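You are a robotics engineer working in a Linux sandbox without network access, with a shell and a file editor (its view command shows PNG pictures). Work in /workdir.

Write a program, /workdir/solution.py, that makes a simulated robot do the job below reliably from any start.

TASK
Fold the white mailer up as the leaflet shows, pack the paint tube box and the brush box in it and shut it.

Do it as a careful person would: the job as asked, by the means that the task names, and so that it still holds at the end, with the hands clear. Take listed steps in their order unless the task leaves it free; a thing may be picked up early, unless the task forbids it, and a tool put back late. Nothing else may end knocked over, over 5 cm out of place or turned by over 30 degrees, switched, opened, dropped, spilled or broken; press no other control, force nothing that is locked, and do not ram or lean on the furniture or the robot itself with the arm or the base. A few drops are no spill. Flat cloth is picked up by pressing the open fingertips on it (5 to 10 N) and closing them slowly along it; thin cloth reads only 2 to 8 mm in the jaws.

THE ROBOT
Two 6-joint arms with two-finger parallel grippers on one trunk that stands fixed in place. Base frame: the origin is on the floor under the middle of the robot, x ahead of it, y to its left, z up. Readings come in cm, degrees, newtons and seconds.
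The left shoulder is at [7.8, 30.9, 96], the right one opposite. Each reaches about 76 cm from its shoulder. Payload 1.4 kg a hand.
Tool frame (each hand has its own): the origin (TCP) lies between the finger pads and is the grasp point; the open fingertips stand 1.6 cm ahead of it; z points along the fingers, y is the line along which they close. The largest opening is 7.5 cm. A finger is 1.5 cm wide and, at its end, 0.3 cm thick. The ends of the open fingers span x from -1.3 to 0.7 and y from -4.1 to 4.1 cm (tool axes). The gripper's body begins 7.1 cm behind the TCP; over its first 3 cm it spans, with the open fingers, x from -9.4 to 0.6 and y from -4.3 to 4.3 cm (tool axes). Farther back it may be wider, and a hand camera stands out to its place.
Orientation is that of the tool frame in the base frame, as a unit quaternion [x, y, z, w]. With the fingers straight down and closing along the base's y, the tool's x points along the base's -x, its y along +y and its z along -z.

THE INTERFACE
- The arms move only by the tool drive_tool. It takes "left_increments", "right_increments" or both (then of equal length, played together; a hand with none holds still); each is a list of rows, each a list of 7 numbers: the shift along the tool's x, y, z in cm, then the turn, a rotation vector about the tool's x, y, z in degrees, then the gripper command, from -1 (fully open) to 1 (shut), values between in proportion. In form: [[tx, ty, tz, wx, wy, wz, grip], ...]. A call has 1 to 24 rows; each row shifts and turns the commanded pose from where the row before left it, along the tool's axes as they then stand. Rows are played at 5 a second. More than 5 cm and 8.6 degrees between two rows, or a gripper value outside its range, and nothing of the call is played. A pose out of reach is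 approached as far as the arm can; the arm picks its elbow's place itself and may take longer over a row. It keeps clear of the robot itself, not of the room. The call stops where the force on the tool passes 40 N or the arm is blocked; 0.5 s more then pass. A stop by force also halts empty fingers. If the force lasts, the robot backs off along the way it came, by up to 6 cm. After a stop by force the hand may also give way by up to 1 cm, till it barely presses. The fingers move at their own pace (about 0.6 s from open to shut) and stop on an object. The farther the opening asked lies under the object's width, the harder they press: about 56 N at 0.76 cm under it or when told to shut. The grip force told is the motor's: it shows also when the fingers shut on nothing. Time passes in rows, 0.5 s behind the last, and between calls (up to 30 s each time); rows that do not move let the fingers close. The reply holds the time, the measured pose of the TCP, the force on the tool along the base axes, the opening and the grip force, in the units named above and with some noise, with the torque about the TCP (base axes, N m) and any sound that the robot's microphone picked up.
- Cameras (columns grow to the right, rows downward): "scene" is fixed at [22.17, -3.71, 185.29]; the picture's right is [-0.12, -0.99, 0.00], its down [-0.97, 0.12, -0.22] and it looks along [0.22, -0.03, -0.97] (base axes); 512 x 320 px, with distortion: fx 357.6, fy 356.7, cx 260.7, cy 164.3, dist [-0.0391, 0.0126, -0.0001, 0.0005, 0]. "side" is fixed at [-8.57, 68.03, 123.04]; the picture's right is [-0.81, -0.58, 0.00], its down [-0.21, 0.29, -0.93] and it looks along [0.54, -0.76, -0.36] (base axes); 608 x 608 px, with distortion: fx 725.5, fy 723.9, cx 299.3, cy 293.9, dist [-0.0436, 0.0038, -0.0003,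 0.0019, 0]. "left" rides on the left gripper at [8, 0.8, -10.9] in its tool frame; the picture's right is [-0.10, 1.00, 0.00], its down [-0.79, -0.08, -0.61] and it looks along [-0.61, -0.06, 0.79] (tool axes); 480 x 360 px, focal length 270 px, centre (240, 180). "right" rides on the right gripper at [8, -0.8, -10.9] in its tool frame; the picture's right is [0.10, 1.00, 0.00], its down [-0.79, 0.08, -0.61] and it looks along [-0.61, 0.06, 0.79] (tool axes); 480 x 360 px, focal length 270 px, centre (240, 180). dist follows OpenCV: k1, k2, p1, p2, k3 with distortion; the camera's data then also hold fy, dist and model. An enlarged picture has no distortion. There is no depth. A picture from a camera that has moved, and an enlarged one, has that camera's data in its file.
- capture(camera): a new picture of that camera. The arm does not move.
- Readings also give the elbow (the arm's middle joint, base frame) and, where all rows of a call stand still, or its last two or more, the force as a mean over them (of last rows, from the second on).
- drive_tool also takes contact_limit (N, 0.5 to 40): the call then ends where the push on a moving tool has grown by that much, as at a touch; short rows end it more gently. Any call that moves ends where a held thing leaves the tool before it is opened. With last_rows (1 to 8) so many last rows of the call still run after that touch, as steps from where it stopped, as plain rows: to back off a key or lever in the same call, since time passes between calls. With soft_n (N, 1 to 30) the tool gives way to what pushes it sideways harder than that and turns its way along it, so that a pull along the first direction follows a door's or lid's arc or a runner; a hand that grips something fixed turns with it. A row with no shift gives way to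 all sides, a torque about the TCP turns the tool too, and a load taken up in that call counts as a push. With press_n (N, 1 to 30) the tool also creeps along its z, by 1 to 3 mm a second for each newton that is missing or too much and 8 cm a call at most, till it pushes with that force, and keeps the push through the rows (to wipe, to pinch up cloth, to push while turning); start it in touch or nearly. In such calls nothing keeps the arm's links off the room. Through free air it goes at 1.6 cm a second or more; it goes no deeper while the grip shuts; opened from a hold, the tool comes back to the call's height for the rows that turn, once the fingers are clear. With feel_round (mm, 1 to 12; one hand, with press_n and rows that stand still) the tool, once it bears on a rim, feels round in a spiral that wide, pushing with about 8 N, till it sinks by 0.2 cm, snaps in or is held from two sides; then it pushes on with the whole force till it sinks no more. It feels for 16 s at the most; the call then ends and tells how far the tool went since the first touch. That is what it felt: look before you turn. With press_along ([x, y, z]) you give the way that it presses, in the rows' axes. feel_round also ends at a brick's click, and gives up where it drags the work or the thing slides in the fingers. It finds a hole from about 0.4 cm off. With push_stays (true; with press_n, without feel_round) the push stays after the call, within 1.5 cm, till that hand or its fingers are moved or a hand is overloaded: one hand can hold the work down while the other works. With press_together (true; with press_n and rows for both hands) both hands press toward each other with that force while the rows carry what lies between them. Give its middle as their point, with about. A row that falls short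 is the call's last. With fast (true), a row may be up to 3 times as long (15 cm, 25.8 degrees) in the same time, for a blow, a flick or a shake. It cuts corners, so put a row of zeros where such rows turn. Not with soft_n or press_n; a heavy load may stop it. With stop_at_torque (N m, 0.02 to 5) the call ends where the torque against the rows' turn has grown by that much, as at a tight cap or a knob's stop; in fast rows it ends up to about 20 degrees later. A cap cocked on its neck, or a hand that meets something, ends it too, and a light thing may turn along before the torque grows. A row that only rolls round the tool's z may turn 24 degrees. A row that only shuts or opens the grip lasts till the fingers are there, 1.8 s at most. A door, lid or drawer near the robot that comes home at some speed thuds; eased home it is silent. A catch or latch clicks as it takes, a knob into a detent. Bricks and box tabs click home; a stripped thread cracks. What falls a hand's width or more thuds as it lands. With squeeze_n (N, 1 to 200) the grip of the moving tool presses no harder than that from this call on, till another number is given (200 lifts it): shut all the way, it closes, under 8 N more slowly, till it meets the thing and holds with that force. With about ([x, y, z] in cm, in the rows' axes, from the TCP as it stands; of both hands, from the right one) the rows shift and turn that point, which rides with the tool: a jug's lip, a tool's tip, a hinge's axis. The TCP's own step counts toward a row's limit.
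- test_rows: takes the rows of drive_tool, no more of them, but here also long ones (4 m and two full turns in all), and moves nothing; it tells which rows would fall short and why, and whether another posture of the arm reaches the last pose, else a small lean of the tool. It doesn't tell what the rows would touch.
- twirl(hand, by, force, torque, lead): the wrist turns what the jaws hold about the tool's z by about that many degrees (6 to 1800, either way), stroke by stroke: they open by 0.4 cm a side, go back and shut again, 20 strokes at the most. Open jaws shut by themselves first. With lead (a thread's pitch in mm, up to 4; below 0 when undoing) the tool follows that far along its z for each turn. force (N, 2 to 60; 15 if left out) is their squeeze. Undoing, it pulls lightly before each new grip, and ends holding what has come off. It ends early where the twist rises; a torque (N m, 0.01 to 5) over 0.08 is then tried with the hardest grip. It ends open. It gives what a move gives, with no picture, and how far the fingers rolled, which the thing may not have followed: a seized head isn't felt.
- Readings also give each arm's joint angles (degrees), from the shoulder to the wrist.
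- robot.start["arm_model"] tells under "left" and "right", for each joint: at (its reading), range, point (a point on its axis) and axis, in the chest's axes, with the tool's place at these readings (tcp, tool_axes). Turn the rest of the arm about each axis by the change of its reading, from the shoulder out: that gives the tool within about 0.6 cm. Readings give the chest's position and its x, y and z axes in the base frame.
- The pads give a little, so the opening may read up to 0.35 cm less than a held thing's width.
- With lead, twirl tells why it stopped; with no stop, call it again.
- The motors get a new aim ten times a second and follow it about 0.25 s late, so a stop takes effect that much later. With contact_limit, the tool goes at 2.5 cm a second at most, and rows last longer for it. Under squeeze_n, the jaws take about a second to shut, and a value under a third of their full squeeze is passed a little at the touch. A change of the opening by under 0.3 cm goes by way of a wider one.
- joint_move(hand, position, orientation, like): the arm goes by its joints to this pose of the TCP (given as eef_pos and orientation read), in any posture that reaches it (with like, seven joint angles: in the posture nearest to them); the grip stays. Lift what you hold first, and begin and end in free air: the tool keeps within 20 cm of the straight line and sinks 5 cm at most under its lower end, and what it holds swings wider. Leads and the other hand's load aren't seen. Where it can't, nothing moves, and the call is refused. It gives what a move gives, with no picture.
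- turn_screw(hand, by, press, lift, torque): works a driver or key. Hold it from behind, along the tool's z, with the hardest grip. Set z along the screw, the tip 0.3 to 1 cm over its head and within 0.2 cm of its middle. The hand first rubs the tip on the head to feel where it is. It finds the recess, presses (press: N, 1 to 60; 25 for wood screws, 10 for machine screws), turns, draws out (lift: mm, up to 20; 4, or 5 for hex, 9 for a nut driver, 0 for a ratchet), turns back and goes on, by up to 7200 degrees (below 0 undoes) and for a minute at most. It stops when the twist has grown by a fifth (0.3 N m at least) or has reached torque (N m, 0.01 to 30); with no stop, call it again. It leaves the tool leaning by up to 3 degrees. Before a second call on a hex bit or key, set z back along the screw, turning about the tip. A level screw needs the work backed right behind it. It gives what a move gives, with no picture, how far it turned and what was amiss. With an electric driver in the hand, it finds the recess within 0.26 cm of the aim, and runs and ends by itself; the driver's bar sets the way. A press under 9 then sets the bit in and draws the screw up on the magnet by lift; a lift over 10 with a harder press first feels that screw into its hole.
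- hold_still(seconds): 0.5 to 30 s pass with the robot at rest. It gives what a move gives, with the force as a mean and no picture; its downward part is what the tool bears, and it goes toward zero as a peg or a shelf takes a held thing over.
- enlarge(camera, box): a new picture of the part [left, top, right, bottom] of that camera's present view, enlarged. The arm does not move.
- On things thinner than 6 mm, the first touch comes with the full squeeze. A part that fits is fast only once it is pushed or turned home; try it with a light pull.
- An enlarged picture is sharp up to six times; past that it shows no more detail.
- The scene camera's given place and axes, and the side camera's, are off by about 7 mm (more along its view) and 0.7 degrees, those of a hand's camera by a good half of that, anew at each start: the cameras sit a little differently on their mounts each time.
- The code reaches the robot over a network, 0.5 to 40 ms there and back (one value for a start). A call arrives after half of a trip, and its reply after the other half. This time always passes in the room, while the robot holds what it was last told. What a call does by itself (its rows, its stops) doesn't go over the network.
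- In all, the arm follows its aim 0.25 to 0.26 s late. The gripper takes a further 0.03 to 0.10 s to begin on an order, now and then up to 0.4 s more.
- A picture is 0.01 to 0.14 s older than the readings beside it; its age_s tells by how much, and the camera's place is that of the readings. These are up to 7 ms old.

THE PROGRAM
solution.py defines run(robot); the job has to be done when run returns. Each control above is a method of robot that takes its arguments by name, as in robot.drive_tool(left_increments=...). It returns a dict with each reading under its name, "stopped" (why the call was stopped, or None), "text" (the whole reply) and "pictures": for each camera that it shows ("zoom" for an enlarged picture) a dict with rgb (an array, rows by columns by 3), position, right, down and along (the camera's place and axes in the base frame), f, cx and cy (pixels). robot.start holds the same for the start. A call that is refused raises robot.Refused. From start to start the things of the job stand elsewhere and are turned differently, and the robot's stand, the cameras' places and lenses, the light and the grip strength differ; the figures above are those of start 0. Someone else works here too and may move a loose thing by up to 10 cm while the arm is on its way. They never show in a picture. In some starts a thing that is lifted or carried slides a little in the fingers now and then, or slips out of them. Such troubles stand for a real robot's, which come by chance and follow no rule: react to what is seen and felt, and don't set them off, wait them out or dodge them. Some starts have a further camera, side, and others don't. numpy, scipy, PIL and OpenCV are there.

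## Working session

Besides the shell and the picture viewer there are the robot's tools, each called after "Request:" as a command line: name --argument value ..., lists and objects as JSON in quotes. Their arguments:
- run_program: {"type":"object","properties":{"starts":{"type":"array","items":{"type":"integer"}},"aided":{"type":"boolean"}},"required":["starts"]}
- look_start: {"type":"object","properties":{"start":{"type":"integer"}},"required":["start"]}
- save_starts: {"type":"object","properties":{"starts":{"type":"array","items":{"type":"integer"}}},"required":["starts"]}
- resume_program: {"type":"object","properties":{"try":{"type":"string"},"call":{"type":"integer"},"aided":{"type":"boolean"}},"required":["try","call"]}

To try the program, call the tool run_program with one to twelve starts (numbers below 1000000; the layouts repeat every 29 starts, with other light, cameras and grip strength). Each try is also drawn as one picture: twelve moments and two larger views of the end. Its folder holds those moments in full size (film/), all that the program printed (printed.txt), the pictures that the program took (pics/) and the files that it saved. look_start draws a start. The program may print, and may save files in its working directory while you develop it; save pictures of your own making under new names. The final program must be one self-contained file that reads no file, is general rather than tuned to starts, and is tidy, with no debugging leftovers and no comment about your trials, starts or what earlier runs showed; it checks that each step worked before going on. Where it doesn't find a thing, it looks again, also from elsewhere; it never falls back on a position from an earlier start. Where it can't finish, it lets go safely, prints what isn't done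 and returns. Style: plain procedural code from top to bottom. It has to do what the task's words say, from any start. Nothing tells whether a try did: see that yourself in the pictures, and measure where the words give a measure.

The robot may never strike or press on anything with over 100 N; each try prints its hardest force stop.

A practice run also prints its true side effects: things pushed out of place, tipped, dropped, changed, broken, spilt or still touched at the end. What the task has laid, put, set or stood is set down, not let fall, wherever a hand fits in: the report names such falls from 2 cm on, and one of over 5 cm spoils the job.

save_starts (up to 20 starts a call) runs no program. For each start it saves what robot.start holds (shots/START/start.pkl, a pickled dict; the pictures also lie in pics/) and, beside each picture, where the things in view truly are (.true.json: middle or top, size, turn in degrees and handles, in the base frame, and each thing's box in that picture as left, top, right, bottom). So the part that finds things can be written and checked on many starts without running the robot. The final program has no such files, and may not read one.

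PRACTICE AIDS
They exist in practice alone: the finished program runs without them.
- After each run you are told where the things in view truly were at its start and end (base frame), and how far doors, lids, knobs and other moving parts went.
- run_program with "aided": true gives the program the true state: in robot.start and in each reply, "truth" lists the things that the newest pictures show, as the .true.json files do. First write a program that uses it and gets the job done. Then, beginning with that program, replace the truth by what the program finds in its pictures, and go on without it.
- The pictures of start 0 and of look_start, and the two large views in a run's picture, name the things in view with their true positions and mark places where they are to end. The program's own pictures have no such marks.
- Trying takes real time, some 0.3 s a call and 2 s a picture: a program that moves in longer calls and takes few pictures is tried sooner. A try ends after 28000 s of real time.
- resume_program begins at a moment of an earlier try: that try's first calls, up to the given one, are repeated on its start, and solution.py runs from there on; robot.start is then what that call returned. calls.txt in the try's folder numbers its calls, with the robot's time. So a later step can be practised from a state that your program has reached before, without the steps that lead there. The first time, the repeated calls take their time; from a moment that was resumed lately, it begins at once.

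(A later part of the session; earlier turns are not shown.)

Request:
run_program --starts '[60,8,0,6,14,15,18]' --aided true

```text
start 60: the program ran to its end; ended at 301 s after 172 calls; force stops 0; side effects: none; picture: runs/066_start60/film.png
truly, at the start (base frame, cm): white mailer middle [48.6, 7.9, 74.1], turned -111.0 degrees; paint tube box middle [59.6, -8.8, 76.0], turned -159.0 degrees; white mailer inside top [48.9, 7.8, 74.3], turned -111.0 degrees; brush box middle [48.8, 35.7, 75.5], turned -42.0 degrees; white mailer right inner wall middle [42.8, -7.3, 74.1], turned to -0.0 degrees (shut 90.0, open 0.0); white mailer left front ear middle [45.8, 19.5, 74.1], turned to -0.0 degrees (shut 90.0, open 0.0); white mailer right wall top middle [43.8, -4.8, 74.1], turned to -0.0 degrees (shut 90.0, open 0.0)
truly, at the end (base frame, cm): white mailer middle [44.2, -10.1, 74.1], turned -102.0 degrees; paint tube box middle [54.6, -35.6, 76.0], turned -179.0 degrees; white mailer inside top [44.6, -10.2, 74.3], turned -102.0 degrees; brush box middle [55.4, 41.3, 75.5], turned 1.0 degrees; white mailer right lid wing middle [47.5, -19.9, 83.3], turned to 0.2 degrees (shut 90.0, open 0.0); white mailer tuck flap middle [50.0, -11.4, 89.5], turned to -0.3 degrees (shut 90.0, open 0.0); white mailer lid middle [49.4, -11.2, 83.2], turned to 1.4 degrees (shut 90.0, open 0.0); white mailer right back ear middle [46.7, -20.7, 76.4], turned to -1.0 degrees (shut 90.0, open 0.0); white mailer back wall middle [48.8, -11.1, 76.6], turned to 83.3 degrees (shut 90.0, open 0.0); white mailer left inner wall middle [47.7, 5.8, 74.2], turned to 0.1 degrees (shut 90.0, open 0.0); white mailer right outer wall middle [41.9, -20.6, 74.2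], turned to 0.5 degrees (shut 90.0, open 0.0); white mailer right front ear middle [37.5, -18.7, 76.4], turned to -1.0 degrees (shut 90.0, open 0.0); white mailer right wall top middle [41.3, -23.4, 74.2], turned to 0.9 degrees (shut 90.0, open 0.0); white mailer left wall top middle [47.1, 3.2, 74.2], turned to 0.3 degrees (shut 90.0, open 0.0); white mailer left front ear middle [42.1, 0.4, 76.5], turned to 13.4 degrees (shut 90.0, open 0.0); white mailer right inner wall middle [40.7, -26.0, 74.6], turned to 9.2 degrees (shut 90.0, open 0.0)
truly, parts that move: white mailer right inner wall turns from 90 (shut) to 0 (open) degrees: -0 at the start, -0 to 22.1 on the way, 9.2 at the end; white mailer left front ear turns from 90 (shut) to 0 (open) degrees: -0 at the start, -6.1 to 61.8 on the way, 13.4 at the end; white mailer right wall top turns from 90 (shut) to 0 (open) degrees: -0 at the start, -0 to 14.1 on the way, 0.9 at the end; white mailer front wall turns from 90 (shut) to 0 (open) degrees: 0 at the start, 0 to 139.1 on the way, 82.5 at the end; white mailer right front ear turns from 90 (shut) to 0 (open) degrees: -0 at the start, -1 to 0.1 on the way, -1 at the end; white mailer left outer wall turns from 90 (shut) to 0 (open) degrees: -0 at the start, -0 to 4 on the way, 0.2 at the end; white mailer left wall top turns from 90 (shut) to 0 (open) degrees: -0 at the start, -0 to 0.3 on the way, 0.3 at the end; white mailer left inner wall turns from 90 (shut) to 0 (open) degrees: 0 at the start, 0 to 0.1 on the way, 0.1 at the end
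118 FLAP MISSED fold_ear:6
130 FLAP MISSED fold_ear:6
141 FLAP MISSED fold_ear:6
154 FLAP MISSED fold_ear:6
166 FLAP MISSED fold_ear:6
Stopped: the left front ear does not stay in. Not done: fold the first two ears, roll the first side wall, change hands, fold the other two ears, roll the other side wall, pack the two boxes, fold the wings, fold the tuck flap, shut the lid

start 8: the program ran to its end; ended at 548 s after 331 calls; force stops 0; side effects: none; picture: runs/066_start8/film.png
truly, at the start (base frame, cm): white mailer middle [31.9, -2.1, 74.1], turned -110.0 degrees; paint tube box middle [48.9, -19.6, 76.0], turned -148.0 degrees; white mailer inside top [32.2, -2.2, 74.3], turned -110.0 degrees; brush box middle [49.1, 18.2, 75.5], turned -14.0 degrees; white mailer left inner wall middle [37.3, 13.3, 74.1], turned to -0.0 degrees (shut 90.0, open 0.0); white mailer left wall top middle [36.4, 10.7, 74.1], turned to -0.0 degrees (shut 90.0, open 0.0); white mailer left outer wall middle [35.5, 8.1, 74.1], turned to -0.0 degrees (shut 90.0, open 0.0); white mailer left front ear middle [28.9, 9.4, 74.1], turned to -0.0 degrees (shut 90.0, open 0.0); white mailer left back ear middle [41.5, 5.0, 74.1], turned to 0.0 degrees (shut 90.0, open 0.0); white mailer left lid wing middle [47.6, 1.8, 74.1], turned to 0.0 degrees (shut 90.0, open 0.0); white mailer front wall middle [25.4, 0.2, 74.1], turned to 0.0 degrees (shut 90.0, open 0.0); white mailer back wall middle [38.3, -4.4, 74.1], turned to -0.0 degrees (shut 90.0, open 0.0); white mailer lid middle [44.6, -6.6, 74.1], turned to -0.0 degrees (shut 90.0, open 0.0); white mailer tuck flap middle [50.6, -8.7, 74.1], turned to -0.0 degrees (shut 90.0, open 0.0); white mailer right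 front ear middle [22.3, -9.1, 74.1], turned to -0.0 degrees (shut 90.0, open 0.0); white mailer right outer wall middle [28.3, -12.3, 74.1], turned to -0.0 degrees (shut 90.0, open 0.0)
truly, at the end (base frame, cm): white mailer middle [41.5, 6.6, 74.1], turned -90.0 degrees; paint tube box middle [39.7, 5.8, 76.3], turned -92.0 degrees; white mailer inside top [41.9, 6.6, 74.3], turned -90.0 degrees; brush box middle [42.6, 7.2, 75.8], turned -91.0 degrees; white mailer right wall top middle [41.4, -1.4, 79.1], turned to 82.9 degrees (shut 90.0, open 0.0); white mailer left wall top middle [41.5, 14.6, 79.1], turned to 81.4 degrees (shut 90.0, open 0.0); white mailer right outer wall middle [41.4, -1.8, 76.6], turned to 89.4 degrees (shut 90.0, open 0.0); white mailer left outer wall middle [41.5, 14.9, 76.6], turned to 89.5 degrees (shut 90.0, open 0.0); white mailer right front ear middle [38.9, -1.4, 76.5], turned to 89.3 degrees (shut 90.0, open 0.0); white mailer right inner wall middle [41.5, -1.1, 76.8], turned to 96.2 degrees (shut 90.0, open 0.0); white mailer right lid wing middle [41.6, -0.5, 77.1], turned to 93.4 degrees (shut 90.0, open 0.0); white mailer left inner wall middle [41.5, 14.2, 76.8], turned to 97.7 degrees (shut 90.0, open 0.0); white mailer left back ear middle [44.0, 14.6, 76.4], turned to 89.3 degrees (shut 90.0, open 0.0); white mailer left lid wing middle [41.6, 13.7, 77.1], turned to 93.2 degrees (shut 90.0, open 0.0); white mailer right back ear middle [43.9, -1.4, 76.4], turned to 89.3 degrees (shut 90.0, open 0.0); white mailer left front ear middle [38.9, 14.6, 76.5], turned to 89.3 degrees (shut 90.0, open 0.0)
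truly, parts that move: white mailer left inner wall turns from 90 (shut) to 0 (open) degrees: -0 at the start, -0 to 111.3 on the way, 97.7 at the end; white mailer left wall top turns from 90 (shut) to 0 (open) degrees: -0 at the start, -0 to 88.7 on the way, 81.4 at the end; white mailer left outer wall turns from 90 (shut) to 0 (open) degrees: -0 at the start, -0 to 90.5 on the way, 89.5 at the end; white mailer left front ear turns from 90 (shut) to 0 (open) degrees: -0 at the start, -5.1 to 172 on the way, 89.3 at the end; white mailer left back ear turns from 90 (shut) to 0 (open) degrees: 0 at the start, -12.2 to 172 on the way, 89.3 at the end; white mailer left lid wing turns from 90 (shut) to 0 (open) degrees: 0 at the start, -0.2 to 172 on the way, 93.2 at the end; white mailer front wall turns from 90 (shut) to 0 (open) degrees: 0 at the start, 0 to 144.2 on the way, 88.8 at the end; white mailer back wall turns from 90 (shut) to 0 (open) degrees: -0 at the start, -0 to 142 on the way, 91.3 at the end
The mailer is folded, packed and shut.

start 0: the program ran to its end; ended at 594 s after 358 calls; force stops 0; side effects: none; picture: runs/066_start0/film.png
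truly, at the start (base frame, cm): white mailer middle [41.1, -4.9, 74.1], turned -91.0 degrees; paint tube box middle [55.9, -25.3, 76.0], turned -133.0 degrees; white mailer inside top [41.5, -4.9, 74.3], turned -91.0 degrees; brush box middle [56.6, 11.4, 75.5], turned -61.0 degrees; white mailer right inner wall middle [40.9, -21.2, 74.1], turned to 0.0 degrees (shut 90.0, open 0.0); white mailer left inner wall middle [41.3, 11.4, 74.1], turned to -0.0 degrees (shut 90.0, open 0.0); white mailer left wall top middle [41.2, 8.7, 74.1], turned to -0.0 degrees (shut 90.0, open 0.0); white mailer right wall top middle [40.9, -18.5, 74.1], turned to -0.0 degrees (shut 90.0, open 0.0)
truly, at the end (base frame, cm): white mailer middle [40.8, 5.6, 74.1], turned -94.0 degrees; paint tube box middle [38.9, 4.7, 76.3], turned -95.0 degrees; white mailer inside top [41.2, 5.6, 74.3], turned -94.0 degrees; brush box middle [42.2, 5.7, 75.8], turned -95.0 degrees; white mailer left wall top middle [41.4, 13.6, 79.1], turned to 86.1 degrees (shut 90.0, open 0.0); white mailer right wall top middle [40.2, -2.4, 79.1], turned to 81.0 degrees (shut 90.0, open 0.0); white mailer left outer wall middle [41.4, 13.9, 76.6], turned to 89.4 degrees (shut 90.0, open 0.0); white mailer right outer wall middle [40.1, -2.7, 76.6], turned to 89.5 degrees (shut 90.0, open 0.0); white mailer left inner wall middle [41.3, 13.2, 76.7], turned to 93.0 degrees (shut 90.0, open 0.0); white mailer right inner wall middle [40.2, -2.0, 76.8], turned to 98.1 degrees (shut 90.0, open 0.0); white mailer left back ear middle [43.8, 13.4, 76.4], turned to 89.3 degrees (shut 90.0, open 0.0); white mailer left lid wing middle [41.4, 12.7, 77.1], turned to 93.7 degrees (shut 90.0, open 0.0); white mailer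 right lid wing middle [40.3, -1.5, 77.1], turned to 93.7 degrees (shut 90.0, open 0.0); white mailer left front ear middle [38.8, 13.8, 76.5], turned to 89.4 degrees (shut 90.0, open 0.0); white mailer right back ear middle [42.6, -2.6, 76.4], turned to 89.3 degrees (shut 90.0, open 0.0); white mailer lid middle [40.8, 5.6, 78.8], turned to 91.6 degrees (shut 90.0, open 0.0)
truly, parts that move: white mailer right inner wall turns from 90 (shut) to 0 (open) degrees: 0 at the start, 0 to 109.4 on the way, 98.1 at the end; white mailer left inner wall turns from 90 (shut) to 0 (open) degrees: -0 at the start, -0 to 112.8 on the way, 93 at the end; white mailer left wall top turns from 90 (shut) to 0 (open) degrees: -0 at the start, -0 to 97.6 on the way, 86.1 at the end; white mailer right wall top turns from 90 (shut) to 0 (open) degrees: -0 at the start, -1 to 97.9 on the way, 81 at the end; white mailer right front ear turns from 90 (shut) to 0 (open) degrees: -0 at the start, -6.9 to 172 on the way, 89.3 at the end; white mailer right outer wall turns from 90 (shut) to 0 (open) degrees: -0 at the start, -2.6 to 90.6 on the way, 89.5 at the end; white mailer front wall turns from 90 (shut) to 0 (open) degrees: 0 at the start, 0 to 145 on the way, 88.1 at the end; white mailer left front ear turns from 90 (shut) to 0 (open) degrees: -0 at the start, -19 to 172 on the way, 89.4 at the end
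123 FLAP MISSED fold_ear:6
The mailer is folded, packed and shut.

start 6: the program ran to its end; ended at 585 s after 351 calls; force stops 0; side effects: none; picture: runs/066_start6/film.png
truly, at the start (base frame, cm): white mailer middle [45.8, -4.6, 74.1], turned -67.0 degrees; paint tube box middle [63.4, -13.4, 76.0], turned -169.0 degrees; white mailer inside top [46.1, -4.4, 74.3], turned -67.0 degrees; brush box middle [42.8, 20.2, 75.5], turned -27.0 degrees; white mailer right front ear middle [43.5, -16.3, 74.1], turned to -0.0 degrees (shut 90.0, open 0.0); white mailer front wall middle [39.5, -7.3, 74.1], turned to 0.0 degrees (shut 90.0, open 0.0); white mailer right outer wall middle [50.0, -14.5, 74.1], turned to -0.0 degrees (shut 90.0, open 0.0); white mailer right wall top middle [51.1, -17.0, 74.1], turned to -0.0 degrees (shut 90.0, open 0.0); white mailer right inner wall middle [52.2, -19.5, 74.1], turned to 0.0 degrees (shut 90.0, open 0.0); white mailer left front ear middle [35.7, 1.8, 74.1], turned to -0.0 degrees (shut 90.0, open 0.0); white mailer right back ear middle [55.8, -11.0, 74.1], turned to 0.0 degrees (shut 90.0, open 0.0); white mailer back wall middle [52.1, -1.8, 74.1], turned to -0.0 degrees (shut 90.0, open 0.0); white mailer left outer wall middle [41.5, 5.4, 74.1], turned to -0.0 degrees (shut 90.0, open 0.0); white mailer left wall top middle [40.4, 7.9, 74.1], turned to -0.0 degrees (shut 90.0, open 0.0); white mailer left back ear middle [48.0, 7.1, 74.1], turned to 0.0 degrees (shut 90.0, open 0.0); white mailer right lid wing middle [61.8, -7.4, 74.1], turned to 0.0 degrees (shut 90.0, open 0.0)
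truly, at the end (base frame, cm): white mailer middle [41.6, 6.2, 74.1], turned -92.0 degrees; paint tube box middle [40.1, 5.2, 76.3], turned -93.0 degrees; white mailer inside top [42.0, 6.1, 74.3], turned -92.0 degrees; brush box middle [42.7, 6.8, 75.8], turned -93.0 degrees; white mailer right wall top middle [41.3, -1.9, 79.1], turned to 82.7 degrees (shut 90.0, open 0.0); white mailer left wall top middle [41.9, 14.2, 79.1], turned to 82.8 degrees (shut 90.0, open 0.0); white mailer right outer wall middle [41.3, -2.2, 76.6], turned to 89.5 degrees (shut 90.0, open 0.0); white mailer left outer wall middle [41.9, 14.5, 76.6], turned to 89.5 degrees (shut 90.0, open 0.0); white mailer right front ear middle [38.7, -1.8, 76.5], turned to 89.3 degrees (shut 90.0, open 0.0); white mailer right inner wall middle [41.3, -1.5, 76.8], turned to 96.3 degrees (shut 90.0, open 0.0); white mailer left back ear middle [44.4, 14.1, 76.4], turned to 89.3 degrees (shut 90.0, open 0.0); white mailer left inner wall middle [41.9, 13.8, 76.8], turned to 96.3 degrees (shut 90.0, open 0.0); white mailer right lid wing middle [41.5, -1.0, 77.1], turned to 93.1 degrees (shut 90.0, open 0.0); white mailer left lid wing middle [42.0, 13.2, 77.1], turned to 94.0 degrees (shut 90.0, open 0.0); white mailer right back ear middle [43.8, -1.9, 76.4], turned to 89.3 degrees (shut 90.0, open 0.0); white mailer left front ear middle [39.3, 14.3, 76.5], turned to 89.3 degrees (shut 90.0, open 0.0)
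truly, parts that move: white mailer right front ear turns from 90 (shut) to 0 (open) degrees: -0 at the start, -17.8 to 172 on the way, 89.3 at the end; white mailer front wall turns from 90 (shut) to 0 (open) degrees: 0 at the start, 0 to 144.6 on the way, 89.1 at the end; white mailer right outer wall turns from 90 (shut) to 0 (open) degrees: -0 at the start, -0 to 90.4 on the way, 89.5 at the end; white mailer right wall top turns from 90 (shut) to 0 (open) degrees: -0 at the start, -0 to 96.7 on the way, 82.7 at the end; white mailer right inner wall turns from 90 (shut) to 0 (open) degrees: 0 at the start, 0 to 113.5 on the way, 96.3 at the end; white mailer left front ear turns from 90 (shut) to 0 (open) degrees: -0 at the start, -5.8 to 172 on the way, 89.3 at the end; white mailer right back ear turns from 90 (shut) to 0 (open) degrees: 0 at the start, -1.1 to 172 on the way, 89.3 at the end; white mailer back wall turns from 90 (shut) to 0 (open) degrees: -0 at the start, -0.2 to 141.6 on the way, 91.4 at the end
287 FLAP MISSED fold_wings:20
The mailer is folded, packed and shut.

start 14: the program ran to its end; ended at 238 s after 145 calls; force stops 0; side effects: none; picture: runs/066_start14/film.png
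truly, at the start (base frame, cm): white mailer middle [29.6, 8.1, 74.1], turned -100.0 degrees; paint tube box middle [43.0, -16.4, 76.0], turned 178.0 degrees; white mailer inside top [30.0, 8.0, 74.3], turned -100.0 degrees; brush box middle [43.7, 27.4, 75.5], turned -17.0 degrees; white mailer left inner wall middle [32.4, 24.2, 74.1], turned to -0.0 degrees (shut 90.0, open 0.0); white mailer left wall top middle [32.0, 21.5, 74.1], turned to -0.0 degrees (shut 90.0, open 0.0); white mailer left back ear middle [37.9, 16.7, 74.1], turned to 0.0 degrees (shut 90.0, open 0.0); white mailer left outer wall middle [31.5, 18.7, 74.1], turned to -0.0 degrees (shut 90.0, open 0.0); white mailer left lid wing middle [44.5, 14.6, 74.1], turned to 0.0 degrees (shut 90.0, open 0.0); white mailer left front ear middle [24.7, 18.9, 74.1], turned to -0.0 degrees (shut 90.0, open 0.0); white mailer back wall middle [36.4, 6.9, 74.1], turned to -0.0 degrees (shut 90.0, open 0.0); white mailer lid middle [43.0, 5.8, 74.1], turned to -0.0 degrees (shut 90.0, open 0.0); white mailer front wall middle [22.9, 9.3, 74.1], turned to 0.0 degrees (shut 90.0, open 0.0); white mailer tuck flap middle [49.2, 4.7, 74.1], turned to -0.0 degrees (shut 90.0, open 0.0); mailer leaflet middle [66.0, 9.4, 87.3], turned -99.0 degrees; white mailer right back ear middle [34.5, -2.7, 74.1], turned to 0.0 degrees (shut 90.0, open 0.0)
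truly, at the end (base frame, cm): white mailer middle [32.6, 7.2, 74.1], turned -75.0 degrees; paint tube box middle [50.0, -35.5, 76.0], turned 180.0 degrees; white mailer inside top [33.0, 7.3, 74.3], turned -75.0 degrees; brush box middle [49.2, 41.5, 75.5], turned 1.0 degrees; white mailer left lid wing middle [35.8, 17.3, 83.2], turned to 1.2 degrees (shut 90.0, open 0.0); white mailer tuck flap middle [39.1, 8.9, 89.4], turned to -0.8 degrees (shut 90.0, open 0.0); white mailer lid middle [38.2, 8.7, 83.2], turned to 0.3 degrees (shut 90.0, open 0.0); white mailer left back ear middle [34.7, 18.0, 76.4], turned to -1.0 degrees (shut 90.0, open 0.0); white mailer back wall middle [37.2, 8.5, 76.6], turned to 81.5 degrees (shut 90.0, open 0.0); white mailer left outer wall middle [29.8, 17.6, 74.2], turned to 0.2 degrees (shut 90.0, open 0.0); white mailer left wall top middle [29.1, 20.3, 74.2], turned to 3.5 degrees (shut 90.0, open 0.0); white mailer left inner wall middle [28.4, 22.9, 74.7], turned to 8.9 degrees (shut 90.0, open 0.0); white mailer right inner wall middle [36.9, -8.5, 74.3], turned to 0.4 degrees (shut 90.0, open 0.0); white mailer right front ear middle [28.8, -4.0, 74.8], turned to 1.3 degrees (shut 90.0, open 0.0); white mailer left front ear middle [23.7, 15.0, 74.8], turned to 0.8 degrees (shut 90.0, open 0.0); white mailer right wall top middle [36.2, -5.9, 74.2], turned to 0.6 degrees (shut 90.0, open 0.0)
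truly, parts that move: white mailer left inner wall turns from 90 (shut) to 0 (open) degrees: -0 at the start, -0 to 19.9 on the way, 8.9 at the end; white mailer left wall top turns from 90 (shut) to 0 (open) degrees: -0 at the start, -0 to 14.8 on the way, 3.5 at the end; white mailer left back ear turns from 90 (shut) to 0 (open) degrees: 0 at the start, -13.1 to 0.5 on the way, -1 at the end; white mailer left outer wall turns from 90 (shut) to 0 (open) degrees: -0 at the start, -0 to 10.9 on the way, 0.2 at the end; white mailer left lid wing turns from 90 (shut) to 0 (open) degrees: 0 at the start, 0 to 1.4 on the way, 1.2 at the end; white mailer left front ear turns from 90 (shut) to 0 (open) degrees: -0 at the start, -0 to 0.9 on the way, 0.8 at the end; white mailer back wall turns from 90 (shut) to 0 (open) degrees: -0 at the start, -0 to 142.5 on the way, 81.5 at the end; white mailer lid turns from 90 (shut) to 0 (open) degrees: -0 at the start, -7.3 to 9.7 on the way, 0.3 at the end
49 raise_back_off_table:8 TEXT ["left hand out of reach, approached as far as the arm can:
52 raise_back_off_table:10 TEXT ["left hand out of reach, approached as far as the arm can
54 raise_back_off_table:11 TEXT ["left hand out of reach, approached as far as the arm can
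86 crease_back:9 TEXT ['stopped in row 3 (left hand): the arm was blocked; the commanded p
Stopped: the front wall cannot be taken. Not done: raise the front wall, fold the front wall, fold the first two ears, roll the first side wall, change hands, fold the other two ears, roll the other side wall, pack the two boxes, fold the wings, fold the tuck flap, shut the lid

start 15: the program ran to its end; ended at 585 s after 347 calls; force stops 0; side effects: none; picture: runs/066_start15/film.png
truly, at the start (base frame, cm): white mailer middle [49.0, 3.8, 74.1], turned -89.0 degrees; paint tube box middle [65.3, -13.3, 76.0], turned -121.0 degrees; white mailer inside top [49.4, 3.8, 74.3], turned -89.0 degrees; brush box middle [56.9, 25.9, 75.5], turned -45.0 degrees; white mailer right front ear middle [42.5, -6.1, 74.1], turned to -0.0 degrees (shut 90.0, open 0.0); white mailer right inner wall middle [49.2, -12.5, 74.1], turned to 0.0 degrees (shut 90.0, open 0.0); white mailer right wall top middle [49.2, -9.8, 74.1], turned to -0.0 degrees (shut 90.0, open 0.0); white mailer right outer wall middle [49.2, -7.0, 74.1], turned to -0.0 degrees (shut 90.0, open 0.0); white mailer front wall middle [42.2, 3.7, 74.1], turned to 0.0 degrees (shut 90.0, open 0.0); white mailer right back ear middle [55.8, -6.0, 74.1], turned to 0.0 degrees (shut 90.0, open 0.0); white mailer left front ear middle [42.2, 13.5, 74.1], turned to -0.0 degrees (shut 90.0, open 0.0); white mailer back wall middle [55.9, 3.9, 74.1], turned to -0.0 degrees (shut 90.0, open 0.0); white mailer left outer wall middle [48.9, 14.6, 74.1], turned to -0.0 degrees (shut 90.0, open 0.0); white mailer right lid wing middle [62.7, -5.0, 74.1], turned to 0.0 degrees (shut 90.0, open 0.0);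 white mailer left wall top middle [48.9, 17.4, 74.1], turned to -0.0 degrees (shut 90.0, open 0.0); white mailer lid middle [62.6, 3.9, 74.1], turned to -0.0 degrees (shut 90.0, open 0.0)
truly, at the end (base frame, cm): white mailer middle [41.8, 5.6, 74.1], turned -94.0 degrees; paint tube box middle [40.2, 5.3, 76.3], turned -94.0 degrees; white mailer inside top [42.2, 5.5, 74.3], turned -94.0 degrees; brush box middle [43.2, 6.1, 75.8], turned -94.0 degrees; white mailer right wall top middle [41.2, -2.4, 79.1], turned to 87.1 degrees (shut 90.0, open 0.0); white mailer left wall top middle [42.4, 13.6, 79.1], turned to 80.3 degrees (shut 90.0, open 0.0); white mailer right outer wall middle [41.1, -2.8, 76.6], turned to 89.4 degrees (shut 90.0, open 0.0); white mailer left outer wall middle [42.4, 13.9, 76.6], turned to 89.5 degrees (shut 90.0, open 0.0); white mailer right inner wall middle [41.2, -2.1, 76.7], turned to 92.1 degrees (shut 90.0, open 0.0); white mailer right front ear middle [38.6, -2.2, 76.5], turned to 89.3 degrees (shut 90.0, open 0.0); white mailer right lid wing middle [41.4, -1.5, 77.1], turned to 93.1 degrees (shut 90.0, open 0.0); white mailer left inner wall middle [42.4, 13.2, 76.8], turned to 98.7 degrees (shut 90.0, open 0.0); white mailer left back ear middle [44.9, 13.3, 76.4], turned to 90.0 degrees (shut 90.0, open 0.0); white mailer left lid wing middle [42.5, 12.6, 77.1], turned to 93.1 degrees (shut 90.0, open 0.0); white mailer right back ear middle [43.7, -2.6, 76.4], turned to 89.3 degrees (shut 90.0, open 0.0); white mailer left front ear middle [39.8, 13.7, 76.5], turned to 89.7 degrees (shut 90.0, open 0.0)
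truly, parts that move: white mailer right front ear turns from 90 (shut) to 0 (open) degrees: -0 at the start, -18.4 to 172 on the way, 89.3 at the end; white mailer right inner wall turns from 90 (shut) to 0 (open) degrees: 0 at the start, 0 to 114.4 on the way, 92.1 at the end; white mailer right wall top turns from 90 (shut) to 0 (open) degrees: -0 at the start, -0 to 96.3 on the way, 87.1 at the end; white mailer right outer wall turns from 90 (shut) to 0 (open) degrees: -0 at the start, -0 to 90.4 on the way, 89.4 at the end; white mailer front wall turns from 90 (shut) to 0 (open) degrees: 0 at the start, 0 to 144.8 on the way, 89.6 at the end; white mailer right back ear turns from 90 (shut) to 0 (open) degrees: 0 at the start, -1.2 to 172 on the way, 89.3 at the end; white mailer left front ear turns from 90 (shut) to 0 (open) degrees: -0 at the start, -6.4 to 172 on the way, 89.7 at the end; white mailer back wall turns from 90 (shut) to 0 (open) degrees: -0 at the start, -0.1 to 140.8 on the way, 91 at the end
123 FLAP MISSED fold_ear:6
The mailer is folded, packed and shut.

start 18: the program ran to its end; ended at 561 s after 337 calls; force stops 0; side effects: none; picture: runs/066_start18/film.png
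truly, at the start (base frame, cm): white mailer middle [33.4, 14.0, 74.1], turned -117.0 degrees; paint tube box middle [56.4, -4.9, 76.0], turned -140.0 degrees; white mailer inside top [33.8, 13.8, 74.3], turned -117.0 degrees; brush box middle [54.0, 27.9, 75.5], turned -34.0 degrees; white mailer left front ear middle [32.0, 25.8, 74.1], turned to -0.0 degrees (shut 90.0, open 0.0); white mailer left outer wall middle [38.4, 23.6, 74.1], turned to -0.0 degrees (shut 90.0, open 0.0); white mailer front wall middle [27.4, 17.1, 74.1], turned to 0.0 degrees (shut 90.0, open 0.0); white mailer left wall top middle [39.7, 26.1, 74.1], turned to -0.0 degrees (shut 90.0, open 0.0); white mailer left inner wall middle [40.9, 28.5, 74.1], turned to -0.0 degrees (shut 90.0, open 0.0); white mailer left back ear middle [43.9, 19.7, 74.1], turned to 0.0 degrees (shut 90.0, open 0.0); white mailer back wall middle [39.5, 10.8, 74.1], turned to -0.0 degrees (shut 90.0, open 0.0); white mailer right front ear middle [23.0, 8.3, 74.1], turned to -0.0 degrees (shut 90.0, open 0.0); white mailer right outer wall middle [28.5, 4.4, 74.1], turned to -0.0 degrees (shut 90.0, open 0.0); white mailer left lid wing middle [49.6, 15.7, 74.1], turned to 0.0 degrees (shut 90.0, open 0.0); white mailer right wall top middle [27.2, 1.9, 74.1], turned to -0.0 degrees (shut 90.0, open 0.0); white mailer lid middle [45.5, 7.8, 74.1], turned to -0.0 degrees (shut 90.0, open 0.0)
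truly, at the end (base frame, cm): white mailer middle [40.4, 5.9, 74.1], turned -93.0 degrees; paint tube box middle [38.6, 5.6, 76.3], turned -94.0 degrees; white mailer inside top [40.8, 5.8, 74.3], turned -93.0 degrees; brush box middle [41.8, 6.6, 75.8], turned -94.0 degrees; white mailer right wall top middle [39.9, -2.2, 79.1], turned to 81.5 degrees (shut 90.0, open 0.0); white mailer left wall top middle [40.8, 13.9, 79.1], turned to 79.3 degrees (shut 90.0, open 0.0); white mailer right outer wall middle [39.9, -2.5, 76.6], turned to 89.5 degrees (shut 90.0, open 0.0); white mailer left outer wall middle [40.9, 14.2, 76.6], turned to 89.5 degrees (shut 90.0, open 0.0); white mailer right inner wall middle [40.0, -1.8, 76.8], turned to 97.6 degrees (shut 90.0, open 0.0); white mailer right front ear middle [37.4, -2.0, 76.5], turned to 89.3 degrees (shut 90.0, open 0.0); white mailer right lid wing middle [40.1, -1.3, 77.1], turned to 92.1 degrees (shut 90.0, open 0.0); white mailer left inner wall middle [40.8, 13.5, 76.8], turned to 99.7 degrees (shut 90.0, open 0.0); white mailer left back ear middle [43.3, 13.7, 76.4], turned to 89.3 degrees (shut 90.0, open 0.0); white mailer left lid wing middle [40.9, 13.0, 77.1], turned to 93.0 degrees (shut 90.0, open 0.0); white mailer right back ear middle [42.4, -2.3, 76.4], turned to 89.3 degrees (shut 90.0, open 0.0); white mailer left front ear middle [38.2, 14.0, 76.5], turned to 89.3 degrees (shut 90.0, open 0.0)
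truly, parts that move: white mailer left front ear turns from 90 (shut) to 0 (open) degrees: -0 at the start, -1 to 172 on the way, 89.3 at the end; white mailer left outer wall turns from 90 (shut) to 0 (open) degrees: -0 at the start, -2.2 to 90.5 on the way, 89.5 at the end; white mailer front wall turns from 90 (shut) to 0 (open) degrees: 0 at the start, 0 to 141.2 on the way, 88.9 at the end; white mailer left wall top turns from 90 (shut) to 0 (open) degrees: -0 at the start, -1.3 to 95.2 on the way, 79.3 at the end; white mailer left inner wall turns from 90 (shut) to 0 (open) degrees: -0 at the start, -0 to 111.4 on the way, 99.7 at the end; white mailer left back ear turns from 90 (shut) to 0 (open) degrees: 0 at the start, -11.7 to 172 on the way, 89.3 at the end; white mailer back wall turns from 90 (shut) to 0 (open) degrees: -0 at the start, -0 to 141.8 on the way, 91.4 at the end; white mailer right front ear turns from 90 (shut) to 0 (open) degrees: -0 at the start, -9.7 to 172 on the way, 89.3 at the end
The mailer is folded, packed and shut.
```

```bash
cd /workdir; mkdir -p bak; cp -r fin bak/fin066; for s in 60 8 0 6 14 15 18; do echo -n "$s: "; grep -c 'scoop:1[0-9] sc' runs/066_start$s/log.txt; done; grep -v item runs/066_start14/log.txt | cut -c1-230; grep -E 'out of reach|blocked' -r runs/066_start14/calls.txt | head -3
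```

```text
60: 1
8: 1
0: 1
6: 1
14: 1
15: 1
18: 1
calib 3 [30.1  7.9 74. ] -10.0  @29.6 8.1 y-10 t0 [ 0.1 -0.1  0.4] [-0.3 -0.1  0.5] {'scene': 0.052, 'left': 0.05, 'right': 0.037}
== calibrate at call 11, t=16
== clear_table at call 33, t=50
37 scoop:11 sc 180/0 moved [-0. -0.] e [ 0.5 -0.2] 0.1 |  @29.6 8.1 y-10 t0
48 scoop:31 sc 154/1 moved [0.1 0.1] e [ 0.4 -0.2] 0.2 | Lin=19 Lout=5 Ltop=15 @29.7 8.2 y-10 t0
49 raise_back_off_table:8 TEXT ["left hand out of reach, approached as far as the arm can: row 7 (row 7: the arm would meet the robot's body; s"]
52 raise_back_off_table:10 TEXT ["left hand out of reach, approached as far as the arm can: row 1 (row 1: the arm would meet the robot's body; s"]
54 raise_back_off_table:11 TEXT ["left hand out of reach, approached as far as the arm can: row 16 (row 16: the arm would meet the robot's body;"]
59 raise_back_off_table:14 sc 141/1 moved [-0.3  0.1] e [ 0.5 -0.1] 0.2 back 8(?) | Lin=20 Lout=6 Ltop=12 @29.0 2.2 y-1 t4
== raise_back_off_table at call 63, t=90
67 take_lid:10 sc 147/0 moved [0.3 0.1] e [ 0.4 -0.2] -0.3 back 10(10) | back=10 @29.3 2.4 y-2 t0
79 take_lid:28 sc 148/0 moved [-0.6 -0.1] e [ 0.5 -0.2] -0.6 | back=80 lid=6 @35.4 2.1 y1 t0
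== take_lid at call 79, t=112
86 crease_back:9 TEXT ['stopped in row 3 (left hand): the arm was blocked; the commanded pose is now the measured one']
96 retake_lid:11 sc 214/0 moved [-0.9 -0.3] e [ 0.5 -0.2] -0.4 back 84(84) lid 2(1) | back=84 Ltop=4 @37.1 8.9 y10 t0
== crease_back at call 98, t=169
107 retake_lid:11 sc 198/0 moved [-1.  -0.2] e [ 0.5 -0.2] -0.2 back 83(82) lid 1(1) | back=82 Ltop=4 @36.1 8.7 y11 t0
118 retake_lid:11 sc 196/0 moved [-1.  -0.4] e [ 0.6 -0.2] -0.1 back 82(81) lid 1(1) | back=81 Ltop=4 @35.0 8.3 y12 t0
129 retake_lid:11 sc 210/0 moved [-1.  -0.3] e [ 0.6 -0.2] -0.1 back 83(82) lid 2(1) | back=82 @34.0 7.9 y13 t0
140 retake_lid:11 sc 212/0 moved [-0.9 -0.4] e [ 0.6 -0.2] -0.1 back 83(82) lid 2(1) | back=82 @33.1 7.6 y14 t0
Traceback (most recent call last):
  File "solution.py", line 1835, in g
    try: f()
         ~^^
  File "solution.py", line 1257, in take_front
    raise RuntimeError('the front wall cannot be taken')
RuntimeError: the front wall cannot be taken
```

```bash
cd /workdir; grep -E '^(4[3-9]|5[0-5]|6[2-9]|7[0-9]|8[0-9]|9[0-9]) ' runs/066_start14/trace.txt | cut -c1-200
```

```text
43 scoop:23 l [ 3.2 15.3  1.6] e[ 1.   1.7 -0.3] F[1 4 1] g2.99 r [ 1.1 -6.4  0.6] e[-0.1 -0.4  0.3] F[-3 -5 18] g3.99 | Lin=12 Lout=1 Ltop=13 @29.7 8.1 y-10 t0
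44 scoop:25 l [ 2.3 14.5  0.9] e[ 0.2 -0.   0.4] F[ 0 -1  1] g0.19 r [ 1.1 -6.3  0.6] e[-0.1 -0.3  0.3] F[-2 -4 16] g3.99 | Lin=19 Lout=5 Ltop=15 @29.7 8.2 y-10 t0
45 scoop:26 l [ 2.3 14.5  0.9] e[ 0.2 -0.   0.4] F[-1 -1  2] g0.19 r [ 1.2 -5.8  7.1] e[0.  0.2 0.1] F[ 0 -1 -1] g4.00 | Lin=19 Lout=5 Ltop=15 @29.7 8.2 y-10 t0
51 raise_back_off_table:8 l [ 2.5 14.9  1.1] e[0. 0. 0.] F[0 0 0] g0.19 r [  1.2 -15.8  10.1] e[0. 0. 0.] F[1 0 0] g4.00 | Lin=19 Lout=7 Ltop=14 @29.3 3.0 y-1 t0
53 raise_back_off_table:10 l [ 2.4 14.8  1.2] e[0. 0. 0.] F[0 0 1] g0.19 r [  1.2 -15.8  10.1] e[0. 0. 0.] F[0 1 0] g4.00 | Lin=18 Lout=7 Ltop=13 @29.4 2.8 y0 t0
55 raise_back_off_table:11 l [ 2.2 14.3  1.2] e[0. 0. 0.] F[ 0  0 -1] g0.19 r [  1.2 -15.8  10.1] e[ 0. -0.  0.] F[ 0 -1  0] g4.00 | back=10 Lin=20 Lout=6 Ltop=12 @29.0 2.2 y-1 t4
62 raise_back_off_table:20 l [ 2.7 14.3  1.4] e[ 0.4 -0.1  0.1] F[1 1 1] g3.01 r [-2.  -6.1  0.5] e[-0.2 -0.1  0.3] F[-2 -2 15] g3.99 | back=10 Lin=12 Lout=7 Ltop=7 @29.3 2.4 y-2 t0
63 raise_back_off_table:21 l [ 2.9 20.4  7.2] e[ 0.6  0.  -0.1] F[ 1 -1 -1] g3.02 r [-2.  -6.1  0.5] e[-0.2 -0.1  0.3] F[-1 -3 16] g3.99 | back=10 Lin=9 Ltop=4 @29.3 2.4 y-2 t0
64 take_lid:9 l [19.6 10.7  8.5] e[ 0.5  0.  -0.9] F[-2  0  0] g5.03 r [-2.  -6.1  0.5] e[-0.2 -0.1  0.3] F[-3 -3 15] g3.98 | back=10 @29.3 2.4 y-2 t0
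68 take_lid:12 l [19.6  3.6  2.4] e[ 0.4 -0.  -0.6] F[-2  2  2] g5.00 r [-2.1 -6.3  0.5] e[-0.2 -0.1  0.3] F[-2 -1 16] g3.99 | back=10 @29.3 2.4 y-2 t0
69 take_lid:13 l [ 4.3  5.7 14.6] e[ 0.7  0.4 -0.3] F[1 0 0] g3.05 r [-2.1 -6.3  0.5] e[-0.1 -0.1  0.3] F[-1 -2 15] g3.99 | back=79 lid=10 @29.3 2.4 y-2 t0
70 take_lid:15 l [ 3.7  1.8 11.3] e[ 0.6  0.3 -0. ] F[1 2 2] g3.07 r [-2.1 -6.3  0.5] e[-0.1 -0.1  0.3] F[-2 -2 15] g3.99 | back=84 lid=6 @29.3 2.4 y-2 t0
71 take_lid:16 l [ 5.1  1.7 11.2] e[ 0.7  0.2 -0.1] F[1 1 0] g0.22 r [-2.1 -6.2  0.5] e[-0.1 -0.   0.3] F[-3 -2 14] g3.99 | back=85 @29.2 2.4 y-2 t0
72 take_lid:19 l [10.3  1.9  9.7] e[ 0.7  0.3 -0.2] F[-2  0  0] g0.22 r [-2.1 -6.2  0.5] e[-0.2 -0.   0.3] F[-2 -1 12] g3.99 | back=57 @29.2 2.4 y-2 t0
73 take_lid:20 l [10.2  2.   9.7] e[ 0.7  0.3 -0.2] F[-2  0  0] g0.22 r [-1.7 -5.9  1.8] e[0.1 0.1 0.2] F[ 0 -1 -1] g4.02 | back=57 @29.2 2.4 y-2 t0
74 take_lid:22 l [10.   1.8  9.9] e[ 0.4  0.1 -0.3] F[-2  0  0] g0.22 r [-1.8 -6.   1.6] e[-0.  0.  0.] F[-2  1  0] g4.02 | back=54 lid=3 @35.4 2.1 y0 t1
75 take_lid:23 l [10.1  1.6  9.6] e[ 0.5 -0.1 -0.3] F[0 0 2] g0.22 r [-2.1 -6.4  0.5] e[-0.3 -0.4  0.3] F[-2 -3 15] g3.96 | back=55 lid=4 @35.5 2.1 y0 t0
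76 take_lid:24 l [ 5.1  1.6 11.2] e[ 0.7 -0.   0. ] F[ 3 -1 -1] g0.22 r [-2.1 -6.4  0.5] e[-0.3 -0.4  0.3] F[-2 -3 16] g3.96 | back=80 lid=6 @35.4 2.1 y1 t0
80 crease_back:3 l [ 5.3  1.7 11.1] e[ 0.9  0.1 -0.1] F[3 0 8] g0.22 r [-1.6 -6.3  0.5] e[-0.3 -0.4  0.3] F[-3 -2 16] g3.97 | back=82 lid=6 @35.4 2.1 y1 t0
81 crease_back:4 l [ 5.2  1.7 11.1] e[ 0.8  0.1 -0.1] F[3 1 7] g0.22 r [ -2.  -20.   14.1] e[ 0.  -0.   0.1] F[ 1 -1 -1] g7.49 | back=82 Ltop=4 lid=6 @35.4 2.1 y1 t0
82 crease_back:8 l [ 2.2  1.7 10.9] e[1.1 0.1 0.2] F[2 0 8] g0.22 r [ -2.  -20.   14.1] e[ 0.  -0.   0.1] F[ 0  1 -1] g7.49 | back=98 Ltop=4 lid=5 @35.4 2.1 y1 t0
83 crease_back:8 l [-0.9  1.7  9.8] e[1.  0.  0.6] F[-1  2  9] g0.22 r [ -1.9 -20.   14.1] e[ 0.1 -0.   0.1] F[ 1  2 -1] g7.49 | back=116 Ltop=4 lid=2 @35.4 2.1 y1 t0
84 crease_back:8 l [-2.7  1.5  8.3] e[ 1.  -0.2  0.9] F[ 1 -1  6] g0.22 r [ -1.9 -20.   14.1] e[ 0.1 -0.   0.1] F[0 0 0] g7.49 | back=134 Ltop=4 lid=-6 @35.6 1.9 y0 t0
85 crease_back:8 l [-2.9  1.3  7.7] e[ 1.4 -0.4  1.8] F[-4  0 13] g0.22 r [ -1.9 -20.   14.1] e[ 0.1 -0.   0.1] F[-1  0  0] g7.49 | back=138 Lbe=-3 Lin=9 Ltop=4 lid=-4 @36.1 1.7 y0 t0
87 crease_back:9 l [-3.8  1.6  7.2] e[ 0.6 -0.   1.3] F[-4  2 15] g0.21 r [ -2.  -20.   14.2] e[ 0.  -0.   0.2] F[-1  0  0] g7.49 | back=139 Lbe=-5 Lin=9 Ltop=4 lid=-4 @35.6 1.8 y1 t0
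89 crease_back:11 l [ 4.2  1.2 11.3] e[ 0.5 -0.5  0.1] F[-1  0  2] g0.21 r [ -1.8 -20.   14.4] e[ 0.2 -0.   0.4] F[-1  0 -1] g7.49 | back=94 Ltop=4 @35.7 1.5 y0 t0
90 crease_back:14 l [ 4.3  1.9 12.1] e[-0.1  0.3 -0.6] F[0 1 0] g0.21 r [ -1.8 -20.   14.4] e[ 0.2 -0.   0.4] F[1 0 0] g7.49 | back=87 Ltop=4 @34.8 2.7 y1 t3
91 crease_back:17 l [ 4.6  1.5 11.3] e[-0.2 -0.1  0.1] F[-2  1  3] g0.21 r [ -2.2 -18.1  11. ] e[-0.2 -0.1  0. ] F[-1  0  1] g7.49 | back=84 @37.1 8.9 y10 t1
92 retake_lid:5 l [ 4.5  1.4 11.2] e[-0.3 -0.3  0. ] F[0 0 2] g0.21 r [ -2.2 -18.1  11. ] e[-0.2 -0.1  0. ] F[-1  0 -1] g7.49 | back=84 @37.1 8.9 y10 t1
93 retake_lid:7 l [4.2 2.  9.8] e[-0.4  0.5 -1.4] F[-1  0  0] g3.52 r [ -2.2 -18.1  11. ] e[-0.2 -0.1  0. ] F[-2  0  0] g7.49 | back=84 Ltop=4 @37.1 8.9 y10 t0
97 retake_lid:15 l [5.1 1.8 9.9] e[-0.4  0.3 -1.2] F[-2  0  0] g3.52 r [ -1.1 -18.   11. ] e[-0.2 -0.1  0. ] F[-2  0  0] g7.49 | back=84 Ltop=4 @37.1 8.9 y10 t0
98 retake_lid:16 l [5.2 2.  9.9] e[-0.2  0.5 -1.2] F[1 0 0] g0.21 r [ -1.1 -18.   11. ] e[-0.2 -0.1  0. ] F[-2  0 -1] g7.49 | back=83 Ltop=4 @36.6 8.7 y11 t0
99 take_front:6 l [ 7.   1.9 12.6] e[-0.2  0.4 -1.5] F[-3  0 -1] g0.21 r [ -5.4 -14.9   3.9] e[0.1 0.1 0. ] F[ 0 -1  1] g5.99 | back=77 @36.3 8.7 y11 t7
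```

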